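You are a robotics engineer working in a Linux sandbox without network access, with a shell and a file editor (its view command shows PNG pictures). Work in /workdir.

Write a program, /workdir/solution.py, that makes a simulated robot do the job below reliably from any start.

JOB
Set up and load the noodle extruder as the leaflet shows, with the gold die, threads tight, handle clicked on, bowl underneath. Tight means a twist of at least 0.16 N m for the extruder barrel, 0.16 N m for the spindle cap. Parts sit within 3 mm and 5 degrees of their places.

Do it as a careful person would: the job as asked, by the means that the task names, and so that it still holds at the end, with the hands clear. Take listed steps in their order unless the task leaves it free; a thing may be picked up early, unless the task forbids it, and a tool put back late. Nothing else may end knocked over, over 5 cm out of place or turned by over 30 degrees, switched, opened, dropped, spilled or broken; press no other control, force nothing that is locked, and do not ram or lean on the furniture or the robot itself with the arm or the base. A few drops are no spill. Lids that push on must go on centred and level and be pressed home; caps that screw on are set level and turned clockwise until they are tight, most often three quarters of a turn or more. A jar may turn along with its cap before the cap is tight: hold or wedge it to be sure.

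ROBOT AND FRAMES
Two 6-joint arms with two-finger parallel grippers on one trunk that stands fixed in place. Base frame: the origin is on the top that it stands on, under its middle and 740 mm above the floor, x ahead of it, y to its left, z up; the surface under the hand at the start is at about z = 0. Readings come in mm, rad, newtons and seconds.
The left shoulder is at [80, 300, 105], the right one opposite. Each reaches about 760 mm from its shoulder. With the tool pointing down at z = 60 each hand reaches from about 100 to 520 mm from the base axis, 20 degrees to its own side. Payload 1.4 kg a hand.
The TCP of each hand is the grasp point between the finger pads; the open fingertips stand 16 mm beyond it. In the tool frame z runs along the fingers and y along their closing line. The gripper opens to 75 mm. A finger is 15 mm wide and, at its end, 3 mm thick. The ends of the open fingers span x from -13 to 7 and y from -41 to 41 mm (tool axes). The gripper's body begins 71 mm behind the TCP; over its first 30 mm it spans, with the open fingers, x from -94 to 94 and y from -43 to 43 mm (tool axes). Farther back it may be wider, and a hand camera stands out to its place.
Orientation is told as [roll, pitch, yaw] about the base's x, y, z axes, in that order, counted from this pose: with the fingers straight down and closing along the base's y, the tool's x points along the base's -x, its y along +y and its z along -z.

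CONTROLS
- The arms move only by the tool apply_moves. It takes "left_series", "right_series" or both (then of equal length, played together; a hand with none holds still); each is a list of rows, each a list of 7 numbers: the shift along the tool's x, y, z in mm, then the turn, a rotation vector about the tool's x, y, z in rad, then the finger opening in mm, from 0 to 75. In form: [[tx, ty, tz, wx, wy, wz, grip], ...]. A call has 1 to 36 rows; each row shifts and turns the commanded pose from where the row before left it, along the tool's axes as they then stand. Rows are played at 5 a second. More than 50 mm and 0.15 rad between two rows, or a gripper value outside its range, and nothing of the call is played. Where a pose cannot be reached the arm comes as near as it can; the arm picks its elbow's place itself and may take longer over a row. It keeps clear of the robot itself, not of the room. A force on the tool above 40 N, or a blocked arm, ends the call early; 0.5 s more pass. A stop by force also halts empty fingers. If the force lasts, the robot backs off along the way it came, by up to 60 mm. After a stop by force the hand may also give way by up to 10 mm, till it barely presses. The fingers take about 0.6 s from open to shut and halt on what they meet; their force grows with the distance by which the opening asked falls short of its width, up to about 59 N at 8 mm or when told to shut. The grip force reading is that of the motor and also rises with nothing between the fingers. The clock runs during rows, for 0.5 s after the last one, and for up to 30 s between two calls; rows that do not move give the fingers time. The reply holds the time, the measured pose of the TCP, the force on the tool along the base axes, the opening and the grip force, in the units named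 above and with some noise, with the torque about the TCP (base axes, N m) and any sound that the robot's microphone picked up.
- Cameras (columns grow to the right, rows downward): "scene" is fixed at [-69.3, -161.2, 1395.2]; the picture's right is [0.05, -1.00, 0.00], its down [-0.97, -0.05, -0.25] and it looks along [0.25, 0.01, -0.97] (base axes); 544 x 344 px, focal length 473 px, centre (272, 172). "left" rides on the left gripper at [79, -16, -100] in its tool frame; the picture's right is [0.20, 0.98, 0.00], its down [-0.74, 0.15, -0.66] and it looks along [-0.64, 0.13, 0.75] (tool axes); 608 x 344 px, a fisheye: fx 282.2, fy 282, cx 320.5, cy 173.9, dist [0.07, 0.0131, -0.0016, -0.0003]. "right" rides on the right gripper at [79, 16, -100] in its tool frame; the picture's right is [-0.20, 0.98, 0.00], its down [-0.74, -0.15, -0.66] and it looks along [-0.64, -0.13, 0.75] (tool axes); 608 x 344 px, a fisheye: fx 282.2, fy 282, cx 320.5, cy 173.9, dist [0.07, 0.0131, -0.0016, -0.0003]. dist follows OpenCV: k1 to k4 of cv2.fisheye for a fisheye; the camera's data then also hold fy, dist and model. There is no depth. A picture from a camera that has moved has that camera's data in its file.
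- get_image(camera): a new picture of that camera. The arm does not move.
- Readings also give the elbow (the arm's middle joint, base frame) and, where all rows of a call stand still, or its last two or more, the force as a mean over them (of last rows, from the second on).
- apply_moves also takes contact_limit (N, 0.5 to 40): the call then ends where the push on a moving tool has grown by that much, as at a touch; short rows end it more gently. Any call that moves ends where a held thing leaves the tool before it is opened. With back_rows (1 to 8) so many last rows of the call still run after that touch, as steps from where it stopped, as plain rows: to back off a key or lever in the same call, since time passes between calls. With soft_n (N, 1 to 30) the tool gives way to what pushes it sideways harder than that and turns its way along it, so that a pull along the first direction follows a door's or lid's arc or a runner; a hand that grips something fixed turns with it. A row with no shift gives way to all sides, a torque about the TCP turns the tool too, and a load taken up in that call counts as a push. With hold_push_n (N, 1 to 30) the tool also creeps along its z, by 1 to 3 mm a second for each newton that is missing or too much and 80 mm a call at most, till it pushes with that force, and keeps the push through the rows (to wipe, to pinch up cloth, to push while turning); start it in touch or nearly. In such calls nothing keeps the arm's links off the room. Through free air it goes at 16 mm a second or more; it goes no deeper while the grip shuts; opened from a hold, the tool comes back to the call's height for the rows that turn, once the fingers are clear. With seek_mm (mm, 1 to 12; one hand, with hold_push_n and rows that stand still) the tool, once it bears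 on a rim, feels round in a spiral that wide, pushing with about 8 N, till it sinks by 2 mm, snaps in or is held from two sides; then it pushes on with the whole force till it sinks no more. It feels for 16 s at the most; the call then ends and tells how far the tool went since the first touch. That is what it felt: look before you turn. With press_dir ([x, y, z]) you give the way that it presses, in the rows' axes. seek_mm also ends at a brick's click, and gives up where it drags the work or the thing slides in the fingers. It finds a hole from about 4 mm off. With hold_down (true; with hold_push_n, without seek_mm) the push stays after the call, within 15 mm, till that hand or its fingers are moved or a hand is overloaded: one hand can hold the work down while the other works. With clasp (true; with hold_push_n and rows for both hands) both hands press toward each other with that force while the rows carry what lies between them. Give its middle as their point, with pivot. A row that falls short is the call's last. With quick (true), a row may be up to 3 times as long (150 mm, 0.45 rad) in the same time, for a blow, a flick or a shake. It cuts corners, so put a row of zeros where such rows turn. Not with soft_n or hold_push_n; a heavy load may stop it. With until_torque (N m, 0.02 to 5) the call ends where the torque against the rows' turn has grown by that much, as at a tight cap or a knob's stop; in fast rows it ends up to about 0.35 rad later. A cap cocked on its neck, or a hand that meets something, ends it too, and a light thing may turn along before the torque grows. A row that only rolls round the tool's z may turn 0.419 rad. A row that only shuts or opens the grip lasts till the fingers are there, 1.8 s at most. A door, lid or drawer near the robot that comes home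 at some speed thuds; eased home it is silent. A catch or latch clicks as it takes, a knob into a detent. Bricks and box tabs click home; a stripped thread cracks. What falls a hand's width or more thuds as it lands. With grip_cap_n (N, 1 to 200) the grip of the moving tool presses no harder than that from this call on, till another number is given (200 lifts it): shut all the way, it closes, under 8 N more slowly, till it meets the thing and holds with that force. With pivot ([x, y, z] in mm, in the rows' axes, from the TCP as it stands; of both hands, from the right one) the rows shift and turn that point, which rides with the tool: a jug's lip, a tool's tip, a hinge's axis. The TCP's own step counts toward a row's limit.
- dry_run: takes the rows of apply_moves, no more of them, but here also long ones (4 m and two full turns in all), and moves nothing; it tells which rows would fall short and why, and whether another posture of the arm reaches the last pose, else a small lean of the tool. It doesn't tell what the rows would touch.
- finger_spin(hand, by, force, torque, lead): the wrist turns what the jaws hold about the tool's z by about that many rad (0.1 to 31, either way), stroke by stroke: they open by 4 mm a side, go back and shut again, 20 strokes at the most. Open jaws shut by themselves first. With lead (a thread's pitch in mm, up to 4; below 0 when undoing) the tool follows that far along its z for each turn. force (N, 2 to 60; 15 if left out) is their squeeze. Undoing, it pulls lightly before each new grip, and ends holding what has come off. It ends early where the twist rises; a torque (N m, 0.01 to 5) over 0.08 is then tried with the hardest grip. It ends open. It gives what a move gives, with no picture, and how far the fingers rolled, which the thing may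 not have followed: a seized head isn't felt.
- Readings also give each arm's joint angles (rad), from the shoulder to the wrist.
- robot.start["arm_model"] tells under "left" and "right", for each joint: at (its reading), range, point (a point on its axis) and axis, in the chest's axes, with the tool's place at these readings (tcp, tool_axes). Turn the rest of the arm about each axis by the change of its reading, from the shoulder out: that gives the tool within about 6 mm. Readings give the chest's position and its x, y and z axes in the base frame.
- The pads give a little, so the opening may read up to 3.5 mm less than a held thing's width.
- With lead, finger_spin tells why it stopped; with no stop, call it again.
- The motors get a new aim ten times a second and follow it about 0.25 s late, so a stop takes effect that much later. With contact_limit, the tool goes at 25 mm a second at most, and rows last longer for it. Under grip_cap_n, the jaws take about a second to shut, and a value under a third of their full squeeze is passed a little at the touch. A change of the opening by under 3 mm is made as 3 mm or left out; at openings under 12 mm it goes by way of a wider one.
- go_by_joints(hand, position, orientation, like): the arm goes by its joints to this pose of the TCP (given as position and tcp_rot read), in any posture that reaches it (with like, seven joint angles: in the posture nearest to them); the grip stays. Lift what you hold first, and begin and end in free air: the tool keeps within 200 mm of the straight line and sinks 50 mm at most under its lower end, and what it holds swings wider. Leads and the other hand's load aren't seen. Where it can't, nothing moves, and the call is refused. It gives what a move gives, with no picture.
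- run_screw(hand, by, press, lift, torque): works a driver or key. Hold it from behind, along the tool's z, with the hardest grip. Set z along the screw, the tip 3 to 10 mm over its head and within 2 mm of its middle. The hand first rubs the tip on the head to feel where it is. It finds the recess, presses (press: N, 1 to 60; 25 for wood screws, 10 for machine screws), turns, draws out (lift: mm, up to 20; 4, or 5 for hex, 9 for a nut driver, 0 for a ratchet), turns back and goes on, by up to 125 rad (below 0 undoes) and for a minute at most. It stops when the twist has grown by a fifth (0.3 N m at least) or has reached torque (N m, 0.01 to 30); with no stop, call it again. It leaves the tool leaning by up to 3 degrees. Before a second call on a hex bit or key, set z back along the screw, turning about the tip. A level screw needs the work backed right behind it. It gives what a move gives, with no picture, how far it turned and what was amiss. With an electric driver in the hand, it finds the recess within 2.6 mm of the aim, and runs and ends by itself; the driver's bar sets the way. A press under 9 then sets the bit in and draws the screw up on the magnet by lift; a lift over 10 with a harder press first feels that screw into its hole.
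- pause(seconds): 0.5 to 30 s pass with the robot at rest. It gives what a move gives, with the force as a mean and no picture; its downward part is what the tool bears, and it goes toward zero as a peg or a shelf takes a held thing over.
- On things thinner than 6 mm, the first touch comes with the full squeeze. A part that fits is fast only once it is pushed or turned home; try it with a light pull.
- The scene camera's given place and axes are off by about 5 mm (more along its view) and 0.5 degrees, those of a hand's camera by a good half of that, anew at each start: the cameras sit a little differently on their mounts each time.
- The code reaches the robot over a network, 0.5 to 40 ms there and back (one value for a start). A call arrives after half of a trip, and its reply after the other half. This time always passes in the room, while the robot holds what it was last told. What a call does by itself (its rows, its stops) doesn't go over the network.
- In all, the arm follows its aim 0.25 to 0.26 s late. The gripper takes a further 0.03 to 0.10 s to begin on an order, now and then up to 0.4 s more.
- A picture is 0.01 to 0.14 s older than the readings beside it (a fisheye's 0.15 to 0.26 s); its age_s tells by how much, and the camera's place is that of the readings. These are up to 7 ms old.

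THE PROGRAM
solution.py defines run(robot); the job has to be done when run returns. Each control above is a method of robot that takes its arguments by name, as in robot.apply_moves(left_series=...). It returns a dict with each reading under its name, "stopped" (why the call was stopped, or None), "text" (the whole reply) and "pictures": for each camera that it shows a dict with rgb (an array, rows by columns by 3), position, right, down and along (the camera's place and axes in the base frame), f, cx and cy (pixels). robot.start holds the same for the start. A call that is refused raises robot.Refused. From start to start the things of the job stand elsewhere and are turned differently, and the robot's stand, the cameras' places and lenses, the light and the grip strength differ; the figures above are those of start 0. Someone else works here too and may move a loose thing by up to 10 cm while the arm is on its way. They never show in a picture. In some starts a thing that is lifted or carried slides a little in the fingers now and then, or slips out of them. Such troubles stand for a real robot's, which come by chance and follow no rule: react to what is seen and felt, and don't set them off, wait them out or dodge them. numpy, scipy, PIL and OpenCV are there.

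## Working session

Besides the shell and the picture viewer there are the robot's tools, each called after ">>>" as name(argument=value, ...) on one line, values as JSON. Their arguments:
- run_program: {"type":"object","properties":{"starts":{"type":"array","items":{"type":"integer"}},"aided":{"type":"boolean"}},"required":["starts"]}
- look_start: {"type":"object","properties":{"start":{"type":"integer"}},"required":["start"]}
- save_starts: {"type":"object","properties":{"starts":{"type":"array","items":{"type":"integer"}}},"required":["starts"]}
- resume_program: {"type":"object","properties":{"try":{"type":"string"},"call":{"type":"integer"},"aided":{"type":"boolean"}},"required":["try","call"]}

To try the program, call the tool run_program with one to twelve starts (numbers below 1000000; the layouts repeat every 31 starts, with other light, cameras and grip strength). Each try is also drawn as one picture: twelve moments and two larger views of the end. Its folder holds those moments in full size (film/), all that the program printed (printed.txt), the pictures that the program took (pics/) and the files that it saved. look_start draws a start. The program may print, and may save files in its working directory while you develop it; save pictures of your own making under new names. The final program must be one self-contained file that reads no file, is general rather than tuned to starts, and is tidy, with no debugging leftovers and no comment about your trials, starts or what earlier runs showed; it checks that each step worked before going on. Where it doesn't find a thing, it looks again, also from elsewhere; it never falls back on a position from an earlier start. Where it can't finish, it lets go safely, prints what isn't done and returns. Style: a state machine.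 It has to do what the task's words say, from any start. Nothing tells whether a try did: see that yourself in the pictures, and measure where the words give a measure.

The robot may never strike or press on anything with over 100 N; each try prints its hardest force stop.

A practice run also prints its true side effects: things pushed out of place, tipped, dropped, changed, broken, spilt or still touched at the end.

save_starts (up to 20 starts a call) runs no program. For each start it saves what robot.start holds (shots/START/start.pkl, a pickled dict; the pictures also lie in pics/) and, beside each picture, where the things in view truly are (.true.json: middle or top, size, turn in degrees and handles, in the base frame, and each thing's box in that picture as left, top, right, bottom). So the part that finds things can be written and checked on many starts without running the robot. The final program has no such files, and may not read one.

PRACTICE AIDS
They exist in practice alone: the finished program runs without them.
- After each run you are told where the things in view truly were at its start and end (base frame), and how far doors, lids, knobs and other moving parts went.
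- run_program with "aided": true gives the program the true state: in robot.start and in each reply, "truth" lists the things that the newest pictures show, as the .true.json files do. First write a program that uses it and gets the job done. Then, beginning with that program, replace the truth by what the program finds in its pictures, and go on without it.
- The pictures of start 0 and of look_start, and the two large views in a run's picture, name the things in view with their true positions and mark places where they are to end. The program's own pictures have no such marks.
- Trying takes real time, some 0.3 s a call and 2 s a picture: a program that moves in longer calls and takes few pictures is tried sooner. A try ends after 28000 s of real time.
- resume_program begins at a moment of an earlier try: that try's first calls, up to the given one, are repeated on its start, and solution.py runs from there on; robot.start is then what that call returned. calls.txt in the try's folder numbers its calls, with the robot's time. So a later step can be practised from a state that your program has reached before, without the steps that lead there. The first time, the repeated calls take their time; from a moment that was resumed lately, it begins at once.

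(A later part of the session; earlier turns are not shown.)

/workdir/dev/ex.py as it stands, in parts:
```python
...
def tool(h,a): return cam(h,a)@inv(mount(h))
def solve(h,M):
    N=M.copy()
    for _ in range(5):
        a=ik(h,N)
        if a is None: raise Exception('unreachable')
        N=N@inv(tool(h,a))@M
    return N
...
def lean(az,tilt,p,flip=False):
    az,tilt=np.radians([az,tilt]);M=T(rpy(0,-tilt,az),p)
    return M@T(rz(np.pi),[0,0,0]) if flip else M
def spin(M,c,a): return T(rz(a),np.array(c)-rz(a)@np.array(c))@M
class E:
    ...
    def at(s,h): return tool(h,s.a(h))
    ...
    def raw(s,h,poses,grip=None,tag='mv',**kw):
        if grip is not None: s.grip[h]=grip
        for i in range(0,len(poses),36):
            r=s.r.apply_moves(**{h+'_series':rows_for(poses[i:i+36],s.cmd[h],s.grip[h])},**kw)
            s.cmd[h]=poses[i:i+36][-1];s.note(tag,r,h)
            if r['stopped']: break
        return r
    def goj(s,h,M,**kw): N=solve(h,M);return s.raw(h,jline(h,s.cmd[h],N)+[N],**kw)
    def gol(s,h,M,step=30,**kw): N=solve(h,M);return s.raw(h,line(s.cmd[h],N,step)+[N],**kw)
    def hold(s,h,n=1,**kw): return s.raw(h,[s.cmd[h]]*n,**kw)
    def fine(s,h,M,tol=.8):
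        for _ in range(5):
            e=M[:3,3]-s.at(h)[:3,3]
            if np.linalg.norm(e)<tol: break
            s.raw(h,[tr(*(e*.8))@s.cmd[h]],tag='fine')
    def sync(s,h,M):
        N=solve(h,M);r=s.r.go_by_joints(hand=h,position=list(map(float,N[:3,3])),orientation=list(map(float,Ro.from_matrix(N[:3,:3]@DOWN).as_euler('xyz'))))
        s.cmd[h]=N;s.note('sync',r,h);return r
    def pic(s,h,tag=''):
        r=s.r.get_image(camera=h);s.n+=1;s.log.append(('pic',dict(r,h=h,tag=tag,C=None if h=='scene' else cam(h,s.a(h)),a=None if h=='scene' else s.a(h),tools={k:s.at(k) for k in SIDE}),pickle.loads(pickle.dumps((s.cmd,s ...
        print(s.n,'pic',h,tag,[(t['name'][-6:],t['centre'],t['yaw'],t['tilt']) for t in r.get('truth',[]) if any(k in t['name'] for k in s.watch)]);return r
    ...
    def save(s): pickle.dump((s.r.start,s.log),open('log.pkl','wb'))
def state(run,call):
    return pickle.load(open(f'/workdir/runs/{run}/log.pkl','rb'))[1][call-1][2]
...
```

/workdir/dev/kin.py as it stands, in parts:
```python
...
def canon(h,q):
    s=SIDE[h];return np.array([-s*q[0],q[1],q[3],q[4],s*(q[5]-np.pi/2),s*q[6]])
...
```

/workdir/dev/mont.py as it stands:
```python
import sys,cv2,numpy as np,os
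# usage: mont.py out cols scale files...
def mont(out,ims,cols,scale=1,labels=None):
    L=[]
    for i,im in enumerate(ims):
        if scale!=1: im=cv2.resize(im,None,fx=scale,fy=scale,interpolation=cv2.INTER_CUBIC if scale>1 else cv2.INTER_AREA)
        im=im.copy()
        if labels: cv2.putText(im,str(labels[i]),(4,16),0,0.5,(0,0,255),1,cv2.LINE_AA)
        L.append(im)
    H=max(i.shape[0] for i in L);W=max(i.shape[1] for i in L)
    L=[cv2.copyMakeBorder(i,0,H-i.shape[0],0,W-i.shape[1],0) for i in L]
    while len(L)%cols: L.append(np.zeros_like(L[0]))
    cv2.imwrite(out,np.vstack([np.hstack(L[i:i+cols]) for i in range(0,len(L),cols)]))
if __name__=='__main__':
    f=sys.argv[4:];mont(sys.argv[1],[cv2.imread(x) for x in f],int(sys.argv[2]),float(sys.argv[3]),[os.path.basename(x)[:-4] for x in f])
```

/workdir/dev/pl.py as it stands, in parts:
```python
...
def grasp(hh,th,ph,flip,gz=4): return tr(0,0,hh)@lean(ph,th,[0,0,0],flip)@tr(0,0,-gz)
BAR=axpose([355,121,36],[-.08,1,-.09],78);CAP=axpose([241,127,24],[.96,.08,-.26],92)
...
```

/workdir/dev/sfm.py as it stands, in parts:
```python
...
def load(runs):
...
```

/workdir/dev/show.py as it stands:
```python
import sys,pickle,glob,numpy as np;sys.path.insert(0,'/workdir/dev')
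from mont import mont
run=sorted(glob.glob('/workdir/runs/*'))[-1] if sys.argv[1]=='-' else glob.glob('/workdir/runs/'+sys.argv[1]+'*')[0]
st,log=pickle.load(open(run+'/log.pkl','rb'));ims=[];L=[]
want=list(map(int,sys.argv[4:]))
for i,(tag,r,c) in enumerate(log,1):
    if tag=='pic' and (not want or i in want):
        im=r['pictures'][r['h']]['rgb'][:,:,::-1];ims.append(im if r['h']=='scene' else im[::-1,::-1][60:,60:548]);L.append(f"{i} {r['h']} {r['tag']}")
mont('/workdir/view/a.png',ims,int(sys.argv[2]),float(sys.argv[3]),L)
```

```bash
cd /workdir; cat >> dev/ex.py <<'E'
def fine3(s,h,M,tol=.8,pt=(0,0,20),w=(1,1,.3),n=6,gain=.8):
    for _ in range(n):
        A=s.at(h);e=tf(M,pt)-tf(A,pt);r=lg(M[:3,:3]@A[:3,:3].T)
        if np.linalg.norm(e*w)<tol and np.linalg.norm(r)<.012: return True
        c=tf(s.cmd[h],pt);R=rv(r*.6);s.raw(h,[T(R,c-R@c+e*gain)@s.cmd[h]],tag='fine')
E.fine=fine3
E
cat > solution.py <<'E'
import sys;sys.path.insert(0,'/workdir/dev')
from pl import *
def run(robot):
    e=E(robot);e.watch=('barrel','stand')
    try:
        L,R='left','right';ring=np.array([305,-34.1,0]);e.grip[L]=55
        e.sync(L,e.at(L));e.gol(L,tr(0,0,50)@e.at(L));e.hold(L,1,grip=75)
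        G=BAR@grasp(52,65,10,0)
        e.goj(L,tr(0,0,130)@G);e.gol(L,G@tr(0,0,-50));e.pic(L,'pre');e.gol(L,G,step=15);e.fine(L,G,w=(1,1,1),tol=1.2,pt=(0,0,4))
        e.hold(L,1,grip=0,grip_cap_n=40);H=inv(e.at(L))@BAR;e.pic(L,'gripped')
        e.gol(L,tr(0,0,170)@G);e.pic(L,'lifted')
        g=inv(H);az=np.arctan2(g[1,2],g[0,2]);P=lambda a,z:T(rz(np.radians(a)-az),ring+[0,0,z])@g
        e.goj(L,P(-5,140));e.goj(R,lean(60,35,[270,-200,150]))
        e.gol(L,P(-5,112));e.fine(L,P(-5,112),pt=H[:3,3]);e.pic(L,'over');e.pic(R,'over')
        for z in (100,94,90,86,82,78):
            e.gol(L,P(-5,z));
            if z>92: e.fine(L,P(-5,z),pt=H[:3,3])
            print('    barrel at',(e.at(L)@H)[:3,3].round(1))
            if z in (100,90,78): e.pic(R,'z%d'%z)
        e.pic(L,'down')
        for a in (-25,-45,-65,-85,-105):
            e.gol(L,P(a,78),step=10);print('    barrel at',(e.at(L)@H)[:3,3].round(1));e.pic(L,'a%d'%a)
        e.sync(L,e.at(L));e.hold(L,2,grip=70);e.pic(L,'open');e.pic(R,'open')
    finally: e.save()
E
```

```text
(no output)
```

>>> resume_program(try="008_start0", call=48, aided=true)

```text
start 0: the program ran to its end; ended at 107 s after 55 calls; force stops 0; side effects: none; picture: runs/010_start0/film.png
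truly, at the start (base frame, mm): noodle extruder stand middle [300.0, -34.0, 47.0], turned -91.0 degrees; round hole die middle [439.0, 204.0, 11.0], turned -8.0 degrees; buckwheat dough roll middle [247.0, -182.0, 39.0], turned -46.0 degrees; extruder piston middle [346.0, -182.0, 20.0], turned -38.0 degrees; blue noodle bowl middle [382.0, -480.0, 23.0], turned 95.0 degrees; extruder barrel middle [355.0, 121.0, 36.0], turned 123.0 degrees; spindle cap middle [241.0, 127.0, 24.0], turned 49.0 degrees; spindle handle middle [300.0, -351.0, 19.0], turned -90.0 degrees; extruder parts board middle [309.0, 247.0, 4.0], turned -95.0 degrees; slotted die middle [311.0, 376.0, 19.0], turned -95.0 degrees; dough board middle [300.0, -345.0, 4.0], turned -90.0 degrees; noodle extruder leaflet middle [593.0, -61.0, 133.0], turned -82.0 degrees; purple towel middle [641.0, -490.0, 23.0], its own corners [[645.0, -409.0, 3.0], [530.0, -507.0, 9.0], [741.0, -549.0, 3.0], [609.0, -416.0, 48.0]], 27% lying open
truly, at the end (base frame, mm): noodle extruder stand middle [300.0, -34.0, 47.0], turned -91.0 degrees; round hole die middle [305.0, -35.0, 92.0], turned -46.0 degrees; buckwheat dough roll middle [247.0, -182.0, 39.0], turned -46.0 degrees; extruder piston middle [346.0, -182.0, 20.0], turned -38.0 degrees; blue noodle bowl middle [382.0, -480.0, 23.0], turned 95.0 degrees; extruder barrel middle [299.0, -36.0, 129.0], turned 65.0 degrees; spindle cap middle [241.0, 127.0, 24.0], turned 49.0 degrees; spindle handle middle [300.0, -351.0, 19.0], turned -90.0 degrees; dough board middle [300.0, -345.0, 4.0], turned -90.0 degrees; noodle extruder leaflet middle [593.0, -61.0, 133.0], turned -82.0 degrees; extruder parts board middle [309.0, 247.0, 4.0], turned -95.0 degrees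; slotted die middle [311.0, 376.0, 19.0], turned -95.0 degrees
```

```bash
cd /workdir; cat $(ls -d runs/* | tail -1)/out.txt | grep -v fine| cut -c1-220; python3 dev/show.py - 4 .75
```

```text
1 sync l t59 at [302.  -32.  111.7] e [0.2 0.1 0.6] [-0.  -0.   0.1] F [ 2.3 -2.3  0.3] T [0.0, -0.02, -0.03] w 54.8 0.0  
2 mv l t60 at [301.8 -31.7 162.5] e [0.4 0.8 1.3] [-0.1 -0.1  0. ] F [-3.7  6.2 -5.6] T [-0.03, 0.01, 0.02] w 54.8 0.0  
3 mv l t62 at [301.5 -31.3 163.2] e [0.1 1.2 1.5] [-0.  -0.   0.1] F [ 0.8 -0.8  0.6] T [-0.02, 0.02, -0.03] w 74.8 0.1  
4 mv l t67 at [355.3 134.9 167.5] e [ 0.8 -1.5 -0.8] [ 0.3 -0.2 -0.6] F [1.7 1.  1.6] T [0.05, -0.06, -0.01] w 74.8 0.1  
5 mv l t68 at [360.8 160.9  82. ] e [ 0.7 -0.4  1.5] [-0.1 -0.2 -0.2] F [-0.7 -0.9  0.7] T [0.02, 0.01, 0.01] w 74.8 0.2  
6 pic left pre [(' stand', [300.0, -34.0, 47.0], -91.0, 0), ('barrel', [355.0, 121.0, 36.0], 123.0, 95)]
7 mv l t70 at [355.6 137.6  38.5] e [1.3 1.6 0.6] [ 0.2 -0.4 -0.2] F [ 0.  -0.4  0.8] T [0.05, 0.01, -0.06] w 74.8 0.0  
11 mv l t74 at [355.1 135.3  38.8] e [ 0.4  0.5 -1. ] [0.  0.2 0.2] F [-1.2  0.1 -0.3] T [-0.04, -0.07, 0.02] w 49.2 34.9  
12 pic left gripped [(' stand', [300.0, -34.0, 47.0], -91.0, 0), ('barrel', [355.0, 121.0, 36.0], 122.0, 95)]
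13 mv l t76 at [353.  137.3 204.6] e [-1.7  1.1 -3.6] [0.3 0.7 0.2] F [-2.5 -0.3 -3.2] T [-0.11, -0.02, 0.03] w 49.2 35.1  
14 pic left lifted [(' stand', [300.0, -34.0, 47.0], -91.0, 0), ('barrel', [353.0, 122.0, 202.0], 118.0, 94)]
15 mv l t81 at [298.9 -33.1 185.2] e [-1.5  1.  -8. ] [ 1.1  1.4 -0.5] F [ 0.7  2.7 -2.8] T [-0.13, 0.08, -0.05] w 49.2 34.9  
16 mv r t83 at [ 271.1 -201.7  149.6] e [ 1.1 -1.5 -0.3] [-0.3 -0.1 -0.2] F [ 1.6 -0.6  0.1] T [0.01, 0.04, -0.05] w 75.0 0.0  
17 mv l t84 at [298.  -32.1 162.1] e [-2.6  2.2 -3.4] [ 0.9  1.  -0.5] F [-0.3 -2.3  1. ] T [0.01, 0.05, 0.0] w 49.2 34.6  
22 pic left over [(' stand', [300.0, -34.0, 47.0], -91.0, 0), ('barrel', [304.0, -35.0, 146.0], 163.0, 1)]
23 pic right over [(' stand', [300.0, -34.0, 47.0], -91.0, 0), ('barrel', [304.0, -35.0, 146.0], 163.0, 1)]
24 mv l t88 at [299.9 -32.1 151. ] e [-0.7  2.1 -1.9] [ 0.7  0.6 -0.5] F [-0.5 -2.1  1.7] T [0.09, 0.02, 0.0] w 49.2 35.0  
    barrel at [304.8 -33.9  98.7]
27 pic right z100 [(' stand', [300.0, -34.0, 47.0], -91.0, 0), ('barrel', [303.0, -35.0, 133.0], 163.0, 1)]
28 mv l t90 at [301.  -34.8 150.1] e [ 0.5 -0.3  3.4] [-0.1 -0.1  0. ] F [ 0.3 -1.6  2.2] T [0.14, 0.02, -0.09] w 49.2 35.2  
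    barrel at [305.6 -36.1  96.6]
35 mv l t96 at [301.7 -34.6 150.2] e [ 1.  -0.2  7.3] [-0.7 -0.7  0.5] F [-1.5 -0.2  2.1] T [0.11, 0.02, 0.02] w 49.2 35.0  
    barrel at [306.7 -35.1  97.3]
36 pic right z90 [(' stand', [300.0, -34.0, 47.0], -91.0, 0), ('barrel', [305.0, -36.0, 132.0], 164.0, 1)]
37 mv l t97 at [301.2 -35.4 149.7] e [ 0.8 -0.3 11.1] [-0.7 -0.8  0.5] F [-1.5  0.   4.4] T [0.16, 0.11, -0.02] w 49.2 34.8  
    barrel at [306.3 -35.9  96.8]
38 mv l t98 at [302.3 -35.5 149.7] e [ 1.4 -0.4 14.8] [-0.6 -1.4  0.3] F [-0.8  0.2  5. ] T [0.22, 0.22, -0.02] w 49.2 34.8  
    barrel at [307.8 -35.9  96.8]
39 mv l t98 at [303.3 -35.4 149. ] e [ 2.6 -0.6 18.5] [-0.7 -1.8  0.4] F [-1.5 -0.1  7. ] T [0.32, 0.24, -0.01] w 49.2 34.2  
    barrel at [309.4 -35.8  96.2]
40 pic right z78 [(' stand', [300.0, -34.0, 47.0], -91.0, 0), ('barrel', [306.0, -37.0, 132.0], 164.0, 0)]
41 pic left down [(' stand', [300.0, -34.0, 47.0], -91.0, 0), ('barrel', [306.0, -37.0, 132.0], 164.0, 0)]
42 mv l t100 at [304.7 -37.4 149.5] e [ 3.3 -3.8 18.5] [-2.1 -2.4  0.7] F [-0.9 -2.   4.6] T [0.24, 0.0, 0.09] w 49.2 34.8  
    barrel at [311.1 -40.5  96.8]
43 pic left a-25 [(' stand', [300.0, -34.0, 47.0], -91.0, 0), ('barrel', [307.0, -39.0, 132.0], 144.0, 1)]
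44 mv l t101 at [304.8 -36.3 148.2] e [ 3.5 -4.4 18.5] [-2.8 -1.9  0.6] F [-1.2 -0.9  2.8] T [0.2, 0.03, 0.11] w 49.2 34.6  
    barrel at [310.  -41.4  95.6]
45 pic left a-45 [(' stand', [300.0, -34.0, 47.0], -91.0, 0), ('barrel', [307.0, -39.0, 132.0], 124.0, 0)]
46 mv l t103 at [305.8 -36.3 148.7] e [ 3.1 -5.5 18.4] [-3.2 -1.8  0.2] F [-2.   1.   1.6] T [-0.04, 0.07, 0.1] w 49.2 34.8  
    barrel at [309.8 -42.8  96.1]
47 pic left a-65 [(' stand', [300.0, -34.0, 47.0], -91.0, 0), ('barrel', [307.0, -40.0, 132.0], 104.0, 0)]
48 mv l t104 at [304.7 -36.8 149.4] e [ 0.4 -6.3 18.9] [-3.2 -1.6 -0.6] F [-0.9  0.7  2.8] T [-0.01, 0.14, 0.09] w 49.2 35.0  
    barrel at [307.  -43.9  96.7]
49 pic left a-85 [(' stand', [300.0, -34.0, 47.0], -91.0, 0), ('barrel', [305.0, -41.0, 133.0], 83.0, 1)]
50 mv l t106 at [303.1 -36.5 149.5] e [-2.2 -6.2 19.1] [-3.6 -1.2 -1.4] F [ 0.2 -2.3  2.8] T [-0.06, 0.12, -0.02] w 49.2 35.1  
    barrel at [303.5 -44.1  96.9]
51 pic left a-105 [(' stand', [300.0, -34.0, 47.0], -91.0, 0), ('barrel', [303.0, -40.0, 133.0], 62.0, 2)]
52 sync l t106 at [302.4 -37.6 150.7] e [-0.8 -1.   1.2] [-0.1  0.  -0.1] F [2.5 0.  0. ] T [-0.07, 0.11, -0.04] w 49.2 35.0  
53 mv l t107 at [303.4 -36.7 150.5] e [ 0.1 -0.   0.9] [-0.1  0.  -0.1] F [-0.6 -0.1 -0. ] T [0.01, -0.01, -0.01] w 70.2 0.0  
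54 pic left open [(' stand', [300.0, -34.0, 47.0], -91.0, 0), ('barrel', [299.0, -36.0, 129.0], 65.0, 8)]
55 pic right open [(' stand', [300.0, -34.0, 47.0], -91.0, 0), ('barrel', [299.0, -36.0, 129.0], 65.0, 8)]
```

View /workdir/view/a.png

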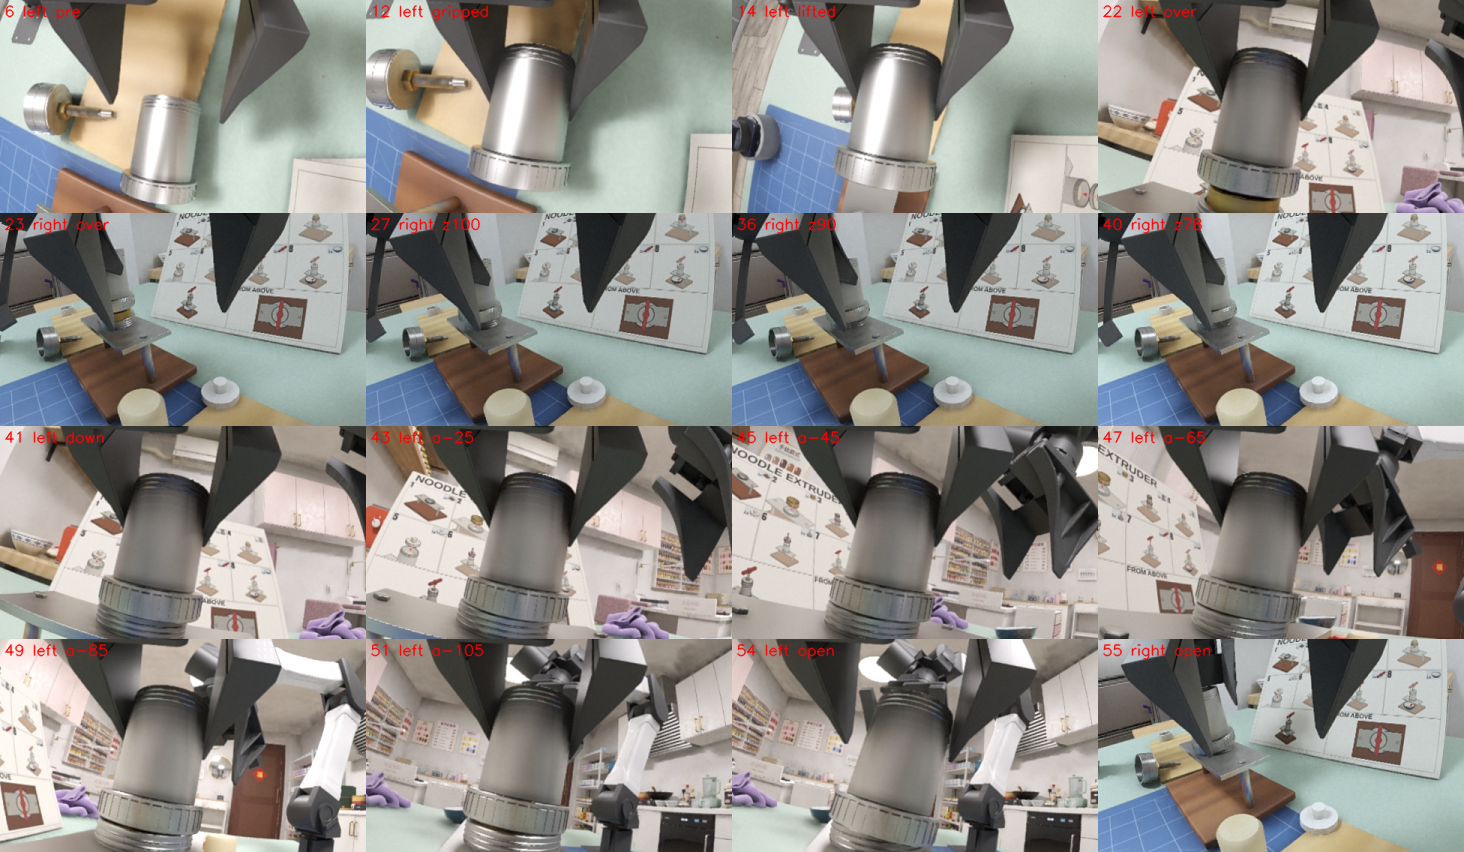

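```bash
cd /workdir; cat > /tmp/a.py <<'E'
import sys;sys.path.insert(0,'/workdir/dev')
from vis import *
from mont import mont
def im(run,i,box,z):
    r=pickle.load(open(f'/workdir/runs/{run}_start0/log.pkl','rb'))[1][i-1][1];a=r['pictures'][r['h']]['rgb'][::-1,::-1,::-1]
    return cv2.resize(a[box[1]:box[3],box[0]:box[2]],None,fx=z,fy=z,interpolation=cv2.INTER_CUBIC)
mont('/workdir/view/a.png',[im('010',14,(190,110,400,330),3.3),im('010',41,(190,124,400,344),3.3),im('008',18,(210,160,350,306),4.95),im('007',14,(470,200,608,344),5)],2)
E
python3 /tmp/a.py
```

```text
(no output)
```

View /workdir/view/a.png

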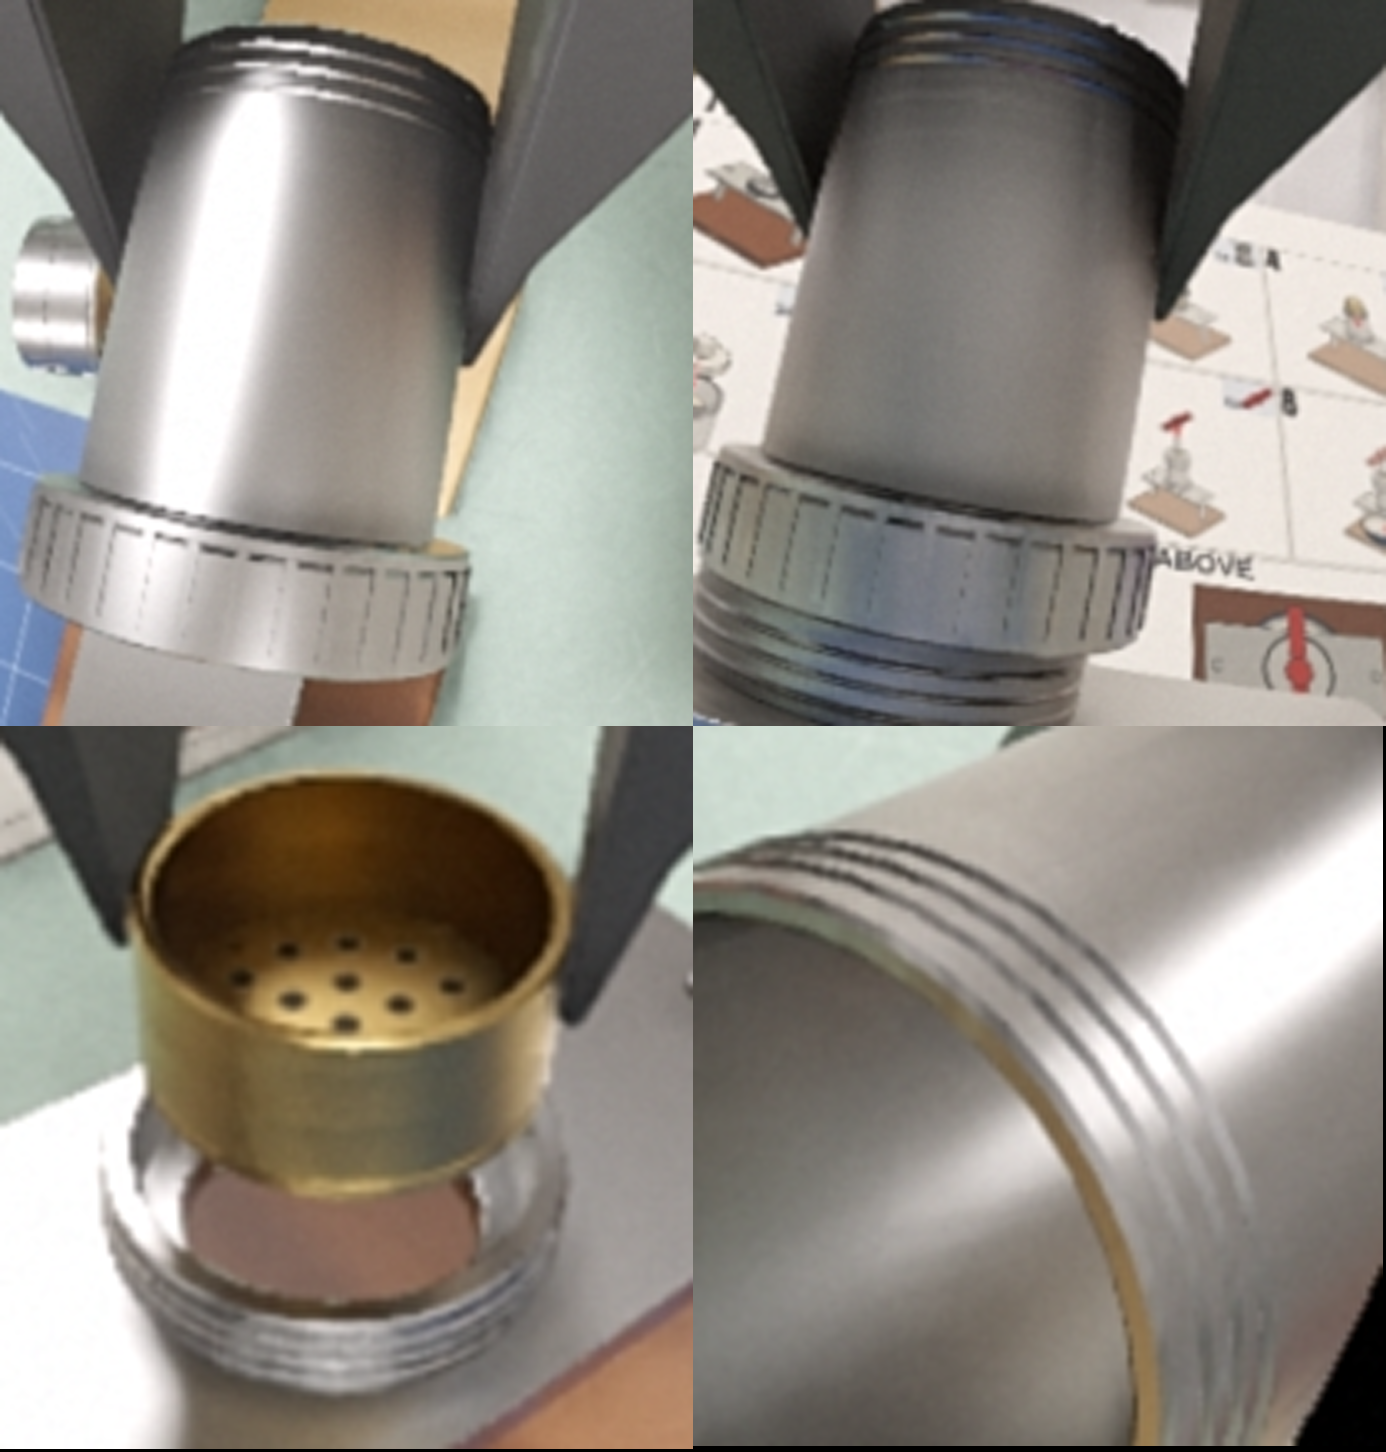

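```bash
cd /workdir; cat >> dev/ex.py <<'E'
def logof(run): return pickle.load(open(f'/workdir/runs/{run}/log.pkl','rb'))[1]
def tool_at(run,n,h): return tool(h,canon(h,logof(run)[n-1][1][h+'_joint angles']))
def truth(e,name,h='left'):
    e.watch=(name,);r=e.pic(h);t=[t for t in r['truth'] if name in t['name']];return t[0] if t else None
E
cat > solution.py <<'E'
import sys;sys.path.insert(0,'/workdir/dev')
from pl import *
def run(robot):
    e=E(robot,state('010_start0',21));e.watch=('barrel','stand')
    try:
        L,R='left','right';ring=np.array([305,-34.1,0])
        e.sync(R,lean(40,25,[270,-260,170]))
        H=inv(tool_at('010_start0',11,L))@BAR
        g=inv(H);az=np.arctan2(g[1,2],g[0,2]);P=lambda a,z:T(rz(np.radians(a)-az),ring+[0,0,z])@g
        e.gol(L,P(-5,100));e.fine(L,P(-5,100),pt=H[:3,3]);e.pic(L)
        e.hold(L,3,hold_push_n=5,seek_mm=4,press_dir=list(e.cmd[L][:3,:3].T@[0,0,-1.]));print('    barrel at',(e.at(L)@H)[:3,3].round(1));e.pic(L,'seek')
        e.sync(L,e.at(L));A=e.at(L);c=(A@H)[:3,3];e.pic(L)
        for a in range(-20,-111,-15):
            e.gol(L,tr(0,0,-4)@spin(A,c,np.radians(a)),step=10);print('    barrel at',(e.at(L)@H)[:3,3].round(1));e.pic(L,'a%d'%a)
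        e.sync(L,e.at(L));e.hold(L,2,grip=70);e.pic(L,'open');e.pic(R,'open')
    finally: e.save()
E
```

```text
(no output)
```

>>> resume_program(try="010_start0", call=69, aided=true)

```text
start 0: the program ran to its end; ended at 123 s after 30 calls; force stops 0; side effects: nx barrel is still touched; picture: runs/011_start0/film.png
truly, at the start (base frame, mm): noodle extruder stand middle [300.0, -34.0, 47.0], turned -91.0 degrees; round hole die middle [439.0, 204.0, 11.0], turned -8.0 degrees; buckwheat dough roll middle [247.0, -182.0, 39.0], turned -46.0 degrees; extruder piston middle [346.0, -182.0, 20.0], turned -38.0 degrees; blue noodle bowl middle [382.0, -480.0, 23.0], turned 95.0 degrees; extruder barrel middle [355.0, 121.0, 36.0], turned 123.0 degrees; spindle cap middle [241.0, 127.0, 24.0], turned 49.0 degrees; spindle handle middle [300.0, -351.0, 19.0], turned -90.0 degrees; extruder parts board middle [309.0, 247.0, 4.0], turned -95.0 degrees; slotted die middle [311.0, 376.0, 19.0], turned -95.0 degrees; dough board middle [300.0, -345.0, 4.0], turned -90.0 degrees; noodle extruder leaflet middle [593.0, -61.0, 133.0], turned -82.0 degrees; purple towel middle [641.0, -490.0, 23.0], its own corners [[645.0, -409.0, 3.0], [530.0, -507.0, 9.0], [741.0, -549.0, 3.0], [609.0, -416.0, 48.0]], 27% lying open
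truly, at the end (base frame, mm): noodle extruder stand middle [300.0, -34.0, 47.0], turned -91.0 degrees; round hole die middle [306.0, -34.0, 92.0], turned -47.0 degrees; buckwheat dough roll middle [247.0, -182.0, 39.0], turned -46.0 degrees; extruder piston middle [346.0, -182.0, 20.0], turned -38.0 degrees; blue noodle bowl middle [382.0, -480.0, 23.0], turned 95.0 degrees; extruder barrel middle [306.0, -25.0, 129.0], turned 50.0 degrees; spindle cap middle [241.0, 127.0, 24.0], turned 49.0 degrees; spindle handle middle [300.0, -351.0, 19.0], turned -90.0 degrees; dough board middle [300.0, -345.0, 4.0], turned -90.0 degrees; noodle extruder leaflet middle [593.0, -61.0, 133.0], turned -82.0 degrees; extruder parts board middle [309.0, 247.0, 4.0], turned -95.0 degrees; slotted die middle [311.0, 376.0, 19.0], turned -95.0 degrees
```

```bash
cd /workdir; cat $(ls -d runs/* | tail -1)/out.txt | grep -v fine| cut -c1-220; python3 dev/show.py - 4 .75
```

```text
1 sync r t88 at [ 269.1 -258.3  167.9] e [-1.2  1.9 -1.8] [-0.  -0.3  0.6] F [-0.8  0.9 -0.7] T [0.08, -0.1, 0.05] w 75.0 0.1  
2 mv l t89 at [300.6 -33.5 151.6] e [-0.2  0.7 -1.9] [ 0.2  0.2 -0.1] F [-0.2 -2.6  0.5] T [0.08, 0.04, -0.07] w 49.2 35.1  
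8 pic left  [(' stand', [300.0, -34.0, 47.0], -91.0, 0), ('barrel', [303.0, -35.0, 133.0], 163.0, 1)]
9 mv l t111 at [304.6 -40.4 148. ] e [  1.1  -3.  -11. ] [-0.3 -4.8  1.9] F [-1.1  1.1  6.4] T [0.39, -0.02, 0.05] w 49.2 34.7  the left tool went since the first touch: [1.2, -0.9, -1.0]
    barrel at [314.3 -41.   95.8]
10 pic left seek [(' stand', [300.0, -34.0, 47.0], -91.0, 0), ('barrel', [307.0, -40.0, 132.0], 165.0, 0)]
11 sync l t112 at [305.  -38.4 149.5] e [0.7 1.9 1.8] [ 0.1 -0.4  0.4] F [ 0.5 -2.7  0.6] T [0.09, 0.0, -0.02] w 49.2 34.4  
12 pic left  [(' stand', [300.0, -34.0, 47.0], -91.0, 0), ('barrel', [307.0, -40.0, 132.0], 165.0, 0)]
13 mv l t113 at [304.1 -37.5 149.3] e [-1.6 -2.2  4.2] [-0.2 -0.5  0.3] F [ 1.6 -6.5  1.7] T [0.09, -0.05, 0.01] w 49.2 35.0  
    barrel at [313.8 -41.4  97.2]
14 pic left a-20 [(' stand', [300.0, -34.0, 47.0], -91.0, 0), ('barrel', [306.0, -40.0, 132.0], 146.0, 0)]
15 mv l t114 at [305.6 -35.4 149.5] e [-1.2 -2.5  4.4] [-0.8 -0.5  0. ] F [-0.4 -2.9  1.1] T [0.18, 0.08, 0.1] w 49.2 34.2  
    barrel at [314.  -42.1  97.4]
16 pic left a-35 [(' stand', [300.0, -34.0, 47.0], -91.0, 0), ('barrel', [307.0, -38.0, 132.0], 130.0, 0)]
17 mv l t116 at [307.8 -33.1 149.7] e [-0.9 -2.2  4.3] [-0.6 -0.2 -0.1] F [-0.4 -3.   0.5] T [0.06, 0.01, 0.07] w 49.2 34.5  
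    barrel at [314.2 -41.5  97.7]
18 pic left a-50 [(' stand', [300.0, -34.0, 47.0], -91.0, 0), ('barrel', [308.0, -36.0, 132.0], 115.0, 0)]
19 mv l t117 at [307.5 -30.6 149.1] e [-3.6 -0.9  4. ] [-1.  -0.3 -0.2] F [-2.7  1.2  0.7] T [0.06, 0.08, 0.07] w 49.2 34.7  
    barrel at [311.6 -40.7  97.1]
20 pic left a-65 [(' stand', [300.0, -34.0, 47.0], -91.0, 0), ('barrel', [307.0, -34.0, 132.0], 100.0, 0)]
21 mv l t119 at [310.4 -30.8 149.1] e [-3.  -1.8  4. ] [-0.8  0.1 -0.4] F [-2.8  0.2 -0.4] T [-0.12, -0.02, 0.03] w 49.2 34.4  
    barrel at [311.8 -41.4  97.1]
22 pic left a-80 [(' stand', [300.0, -34.0, 47.0], -91.0, 0), ('barrel', [310.0, -34.0, 132.0], 85.0, 0)]
23 mv l t120 at [312.2 -30.3 148.7] e [-3.6 -1.4  3.8] [-0.6  0.  -0.7] F [-2.7 -1.5  1.6] T [-0.01, 0.08, 0.08] w 49.2 34.8  
    barrel at [310.8 -40.7  96.6]
24 pic left a-95 [(' stand', [300.0, -34.0, 47.0], -91.0, 0), ('barrel', [311.0, -34.0, 132.0], 70.0, 0)]
25 mv l t121 at [313.1 -30.3 149.4] e [-5.8 -1.   3.8] [-0.9  0.5 -0.9] F [-4.6 -0.6  0.1] T [-0.03, 0.01, 0.0] w 49.2 35.2  
    barrel at [308.7 -40.4  97.4]
26 pic left a-110 [(' stand', [300.0, -34.0, 47.0], -91.0, 0), ('barrel', [311.0, -34.0, 132.0], 55.0, 0)]
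27 sync l t122 at [312.4 -30.8 149.8] e [-0.6 -0.4  0.1] [-0.1 -0.  -0. ] F [-1.8  0.3 -0.9] T [-0.04, 0.0, -0.01] w 49.2 34.6  
28 mv l t123 at [312.7 -31.2 150.2] e [-0.2 -0.8  0.6] [-0.4 -0.2 -0.2] F [-0.1 -0.4 -0.1] T [-0.08, -0.06, 0.0] w 70.2 0.0  
29 pic left open [(' stand', [300.0, -34.0, 47.0], -91.0, 0), ('barrel', [306.0, -25.0, 129.0], 50.0, 11)]
30 pic right open [(' stand', [300.0, -34.0, 47.0], -91.0, 0), ('barrel', [306.0, -25.0, 129.0], 50.0, 11)]
```

```bash
cd /workdir; cat > solution.py <<'E'
import sys;sys.path.insert(0,'/workdir/dev')
from pl import *
def run(robot):
    e=E(robot,state('010_start0',21));e.watch=('barrel','stand')
    try:
        L,R='left','right';ring=np.array([305.2,-34.3,0])
        e.sync(R,lean(40,25,[270,-260,170]))
        H=inv(tool_at('010_start0',11,L))@BAR
        g=inv(H);az=np.arctan2(g[1,2],g[0,2]);P=lambda a,z:T(rz(np.radians(a)-az),ring+[0,0,z])@g
        e.gol(L,P(-5,103))
        for z in [137,136,135,134,134,133,132,131,130,129,128,127,126]:
            for k in range(4):
                t=truth(e,'barrel');d=np.r_[ring[:2],z]-t['centre']
                if k and np.abs(d[:2]).max()<.6: break
                if k: d[2]=0
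                e.raw(L,[tr(*(np.clip(d,-2,2)*[.7,.7,1]))@e.cmd[L]],tag='fine')
            if t['centre'][2]<130: break
        e.gol(L,tr(0,0,-6)@e.at(L));truth(e,'barrel');e.gol(L,tr(0,0,-6)@e.at(L));truth(e,'barrel');e.pic(R,'in')
    finally: e.save()
E
```

```text
(no output)
```

>>> resume_program(try="010_start0", call=69, aided=true)

```text
start 0: the program ran to its end; ended at 108 s after 59 calls; force stops 0; side effects: nx barrel is still touched; picture: runs/012_start0/film.png
truly, at the start (base frame, mm): noodle extruder stand middle [300.0, -34.0, 47.0], turned -91.0 degrees; round hole die middle [439.0, 204.0, 11.0], turned -8.0 degrees; buckwheat dough roll middle [247.0, -182.0, 39.0], turned -46.0 degrees; extruder piston middle [346.0, -182.0, 20.0], turned -38.0 degrees; blue noodle bowl middle [382.0, -480.0, 23.0], turned 95.0 degrees; extruder barrel middle [355.0, 121.0, 36.0], turned 123.0 degrees; spindle cap middle [241.0, 127.0, 24.0], turned 49.0 degrees; spindle handle middle [300.0, -351.0, 19.0], turned -90.0 degrees; extruder parts board middle [309.0, 247.0, 4.0], turned -95.0 degrees; slotted die middle [311.0, 376.0, 19.0], turned -95.0 degrees; dough board middle [300.0, -345.0, 4.0], turned -90.0 degrees; noodle extruder leaflet middle [593.0, -61.0, 133.0], turned -82.0 degrees; purple towel middle [641.0, -490.0, 23.0], its own corners [[645.0, -409.0, 3.0], [530.0, -507.0, 9.0], [741.0, -549.0, 3.0], [609.0, -416.0, 48.0]], 27% lying open
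truly, at the end (base frame, mm): noodle extruder stand middle [300.0, -34.0, 47.0], turned -91.0 degrees; buckwheat dough roll middle [247.0, -182.0, 39.0], turned -46.0 degrees; extruder piston middle [346.0, -182.0, 20.0], turned -38.0 degrees; blue noodle bowl middle [382.0, -480.0, 23.0], turned 95.0 degrees; extruder barrel middle [305.0, -34.0, 126.0], turned 163.0 degrees; spindle cap middle [241.0, 127.0, 24.0], turned 49.0 degrees; spindle handle middle [300.0, -351.0, 19.0], turned -90.0 degrees; dough board middle [300.0, -345.0, 4.0], turned -90.0 degrees; noodle extruder leaflet middle [593.0, -61.0, 133.0], turned -82.0 degrees; extruder parts board middle [309.0, 247.0, 4.0], turned -95.0 degrees; slotted die middle [311.0, 376.0, 19.0], turned -95.0 degrees
```

```bash
cd /workdir; cat $(ls -d runs/* | tail -1)/out.txt | grep -v fine| cut -c1-170
```

```text
1 sync r t88 at [ 270.3 -258.8  168.8] e [-0.1  1.6 -1.3] [ 0.1 -0.1  0.8] F [-3.6  0.9 -3.5] T [0.08, -0.1, 0.05] w 75.0 0.1  
2 mv l t89 at [299.7 -32.6 152. ] e [-1.   2.  -4.5] [ 0.8  0.5 -0.2] F [-0.2 -2.2 -0.6] T [0.03, 0.0, -0.01] w 49.2 35.1  
3 pic left  [('barrel', [302.0, -33.0, 133.0], 163.0, 1)]
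5 pic left  [('barrel', [302.0, -33.0, 133.0], 163.0, 2)]
7 pic left  [('barrel', [303.0, -34.0, 133.0], 163.0, 2)]
9 pic left  [('barrel', [304.0, -34.0, 133.0], 163.0, 2)]
11 pic left  [('barrel', [305.0, -35.0, 133.0], 163.0, 2)]
13 pic left  [('barrel', [306.0, -35.0, 134.0], 163.0, 2)]
15 pic left  [('barrel', [306.0, -35.0, 134.0], 163.0, 2)]
17 pic left  [('barrel', [306.0, -34.0, 133.0], 163.0, 2)]
19 pic left  [('barrel', [306.0, -34.0, 133.0], 163.0, 2)]
21 pic left  [('barrel', [305.0, -33.0, 133.0], 163.0, 2)]
23 pic left  [('barrel', [305.0, -34.0, 135.0], 163.0, 2)]
24 pic left  [('barrel', [305.0, -34.0, 135.0], 163.0, 2)]
26 pic left  [('barrel', [305.0, -34.0, 135.0], 163.0, 2)]
27 pic left  [('barrel', [305.0, -34.0, 135.0], 163.0, 2)]
29 pic left  [('barrel', [305.0, -34.0, 135.0], 163.0, 2)]
30 pic left  [('barrel', [305.0, -34.0, 135.0], 163.0, 2)]
32 pic left  [('barrel', [305.0, -35.0, 134.0], 163.0, 2)]
34 pic left  [('barrel', [305.0, -35.0, 134.0], 163.0, 2)]
36 pic left  [('barrel', [306.0, -36.0, 134.0], 163.0, 2)]
38 pic left  [('barrel', [305.0, -35.0, 132.0], 163.0, 2)]
40 pic left  [('barrel', [305.0, -35.0, 132.0], 163.0, 2)]
42 pic left  [('barrel', [305.0, -35.0, 132.0], 163.0, 2)]
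44 pic left  [('barrel', [305.0, -35.0, 132.0], 163.0, 2)]
46 pic left  [('barrel', [305.0, -35.0, 132.0], 163.0, 2)]
48 pic left  [('barrel', [305.0, -34.0, 132.0], 163.0, 2)]
49 pic left  [('barrel', [305.0, -34.0, 132.0], 163.0, 2)]
51 pic left  [('barrel', [305.0, -34.0, 131.0], 163.0, 2)]
52 pic left  [('barrel', [305.0, -34.0, 131.0], 163.0, 2)]
54 pic left  [('barrel', [305.0, -34.0, 129.0], 163.0, 2)]
55 mv l t107 at [303.2 -32.5 144.7] e [-0.9  0.4  2.9] [-0.3 -0.2  0.2] F [-1.6 -1.   2. ] T [-0.16, -0.01, -0.06] w 49.2 35.0  
56 pic left  [('barrel', [305.0, -34.0, 126.0], 163.0, 0)]
57 mv l t108 at [302.7 -32.9 144.3] e [-0.5 -0.2  6. ] [-0.1 -0.2  0.1] F [-1.4 -1.9  3.4] T [0.06, 0.22, -0.1] w 49.2 35.4  
58 pic left  [('barrel', [305.0, -34.0, 126.0], 163.0, 0)]
59 pic right in [('barrel', [305.0, -34.0, 126.0], 163.0, 0)]
```

```bash
cd /workdir; cat > solution.py <<'E'
import sys;sys.path.insert(0,'/workdir/dev')
from pl import *
def run(robot):
    e=E(robot,state('012_start0',58));e.watch=('barrel','stand')
    try:
        L,R='left','right';ring=np.array([305.2,-34.3,0])
        A=e.at(L);c=np.array([307,-34.3,0])
        def tq(): return e.last['left_torque'][2]
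        for a in range(-15,-106,-15):
            e.gol(L,tr(0,0,-4)@spin(A,c,np.radians(a)),step=10);e.pic(L,'a%d'%a)
        e.sync(L,e.at(L));e.hold(L,2,grip=75);e.pic(L,'open')
        P=lambda a,z=0:T(np.eye(3),ring+[0,0,84+z])@grasp(58,30,a,0)
        e.gol(L,e.at(L)@tr(0,0,-30));e.goj(L,P(15)@tr(0,0,-30));e.pic(L,'regrasp')
        for k in range(4):
            e.raw(L,[solve(L,P(a)) for a in (range(-125,16,7) if k else [15])],grip=75);e.fine(L,P(15),pt=(0,0,4));e.hold(L,1,grip=0,grip_cap_n=20);e.pic(L,'shut')
            for a in range(15,-125,-20):
                e.raw(L,[solve(L,P(b,-2)) for b in np.linspace(a,a-20,4)[1:]]+[solve(L,P(a-20,-2))]);r=e.pic(L,'a%d'%a)
                if abs([t for t in r['truth'] if 'stand' in t['name']][0]['yaw']+91)>8: return
            e.hold(L,2,grip=75)
    finally: e.save()
E
```

```text
(no output)
```

>>> resume_program(try="012_start0", call=127, aided=true)

```text
start 0: the program ran to its end; ended at 200 s after 99 calls; force stops 0; side effects: none; picture: runs/013_start0/film.png
truly, at the start (base frame, mm): noodle extruder stand middle [300.0, -34.0, 47.0], turned -91.0 degrees; round hole die middle [439.0, 204.0, 11.0], turned -8.0 degrees; buckwheat dough roll middle [247.0, -182.0, 39.0], turned -46.0 degrees; extruder piston middle [346.0, -182.0, 20.0], turned -38.0 degrees; blue noodle bowl middle [382.0, -480.0, 23.0], turned 95.0 degrees; extruder barrel middle [355.0, 121.0, 36.0], turned 123.0 degrees; spindle cap middle [241.0, 127.0, 24.0], turned 49.0 degrees; spindle handle middle [300.0, -351.0, 19.0], turned -90.0 degrees; extruder parts board middle [309.0, 247.0, 4.0], turned -95.0 degrees; slotted die middle [311.0, 376.0, 19.0], turned -95.0 degrees; dough board middle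 [300.0, -345.0, 4.0], turned -90.0 degrees; noodle extruder leaflet middle [593.0, -61.0, 133.0], turned -82.0 degrees; purple towel middle [641.0, -490.0, 23.0], its own corners [[645.0, -409.0, 3.0], [530.0, -507.0, 9.0], [741.0, -549.0, 3.0], [609.0, -416.0, 48.0]], 27% lying open
truly, at the end (base frame, mm): noodle extruder stand middle [300.0, -34.0, 47.0], turned -91.0 degrees; buckwheat dough roll middle [247.0, -182.0, 39.0], turned -46.0 degrees; extruder piston middle [346.0, -182.0, 20.0], turned -38.0 degrees; blue noodle bowl middle [382.0, -480.0, 23.0], turned 95.0 degrees; extruder barrel middle [305.0, -34.0, 121.0], turned -139.0 degrees; spindle cap middle [241.0, 127.0, 24.0], turned 49.0 degrees; spindle handle middle [300.0, -351.0, 19.0], turned -90.0 degrees; dough board middle [300.0, -345.0, 4.0], turned -90.0 degrees; noodle extruder leaflet middle [593.0, -61.0, 133.0], turned -82.0 degrees; extruder parts board middle [309.0, 247.0, 4.0], turned -95.0 degrees; slotted die middle [311.0, 376.0, 19.0], turned -95.0 degrees
```

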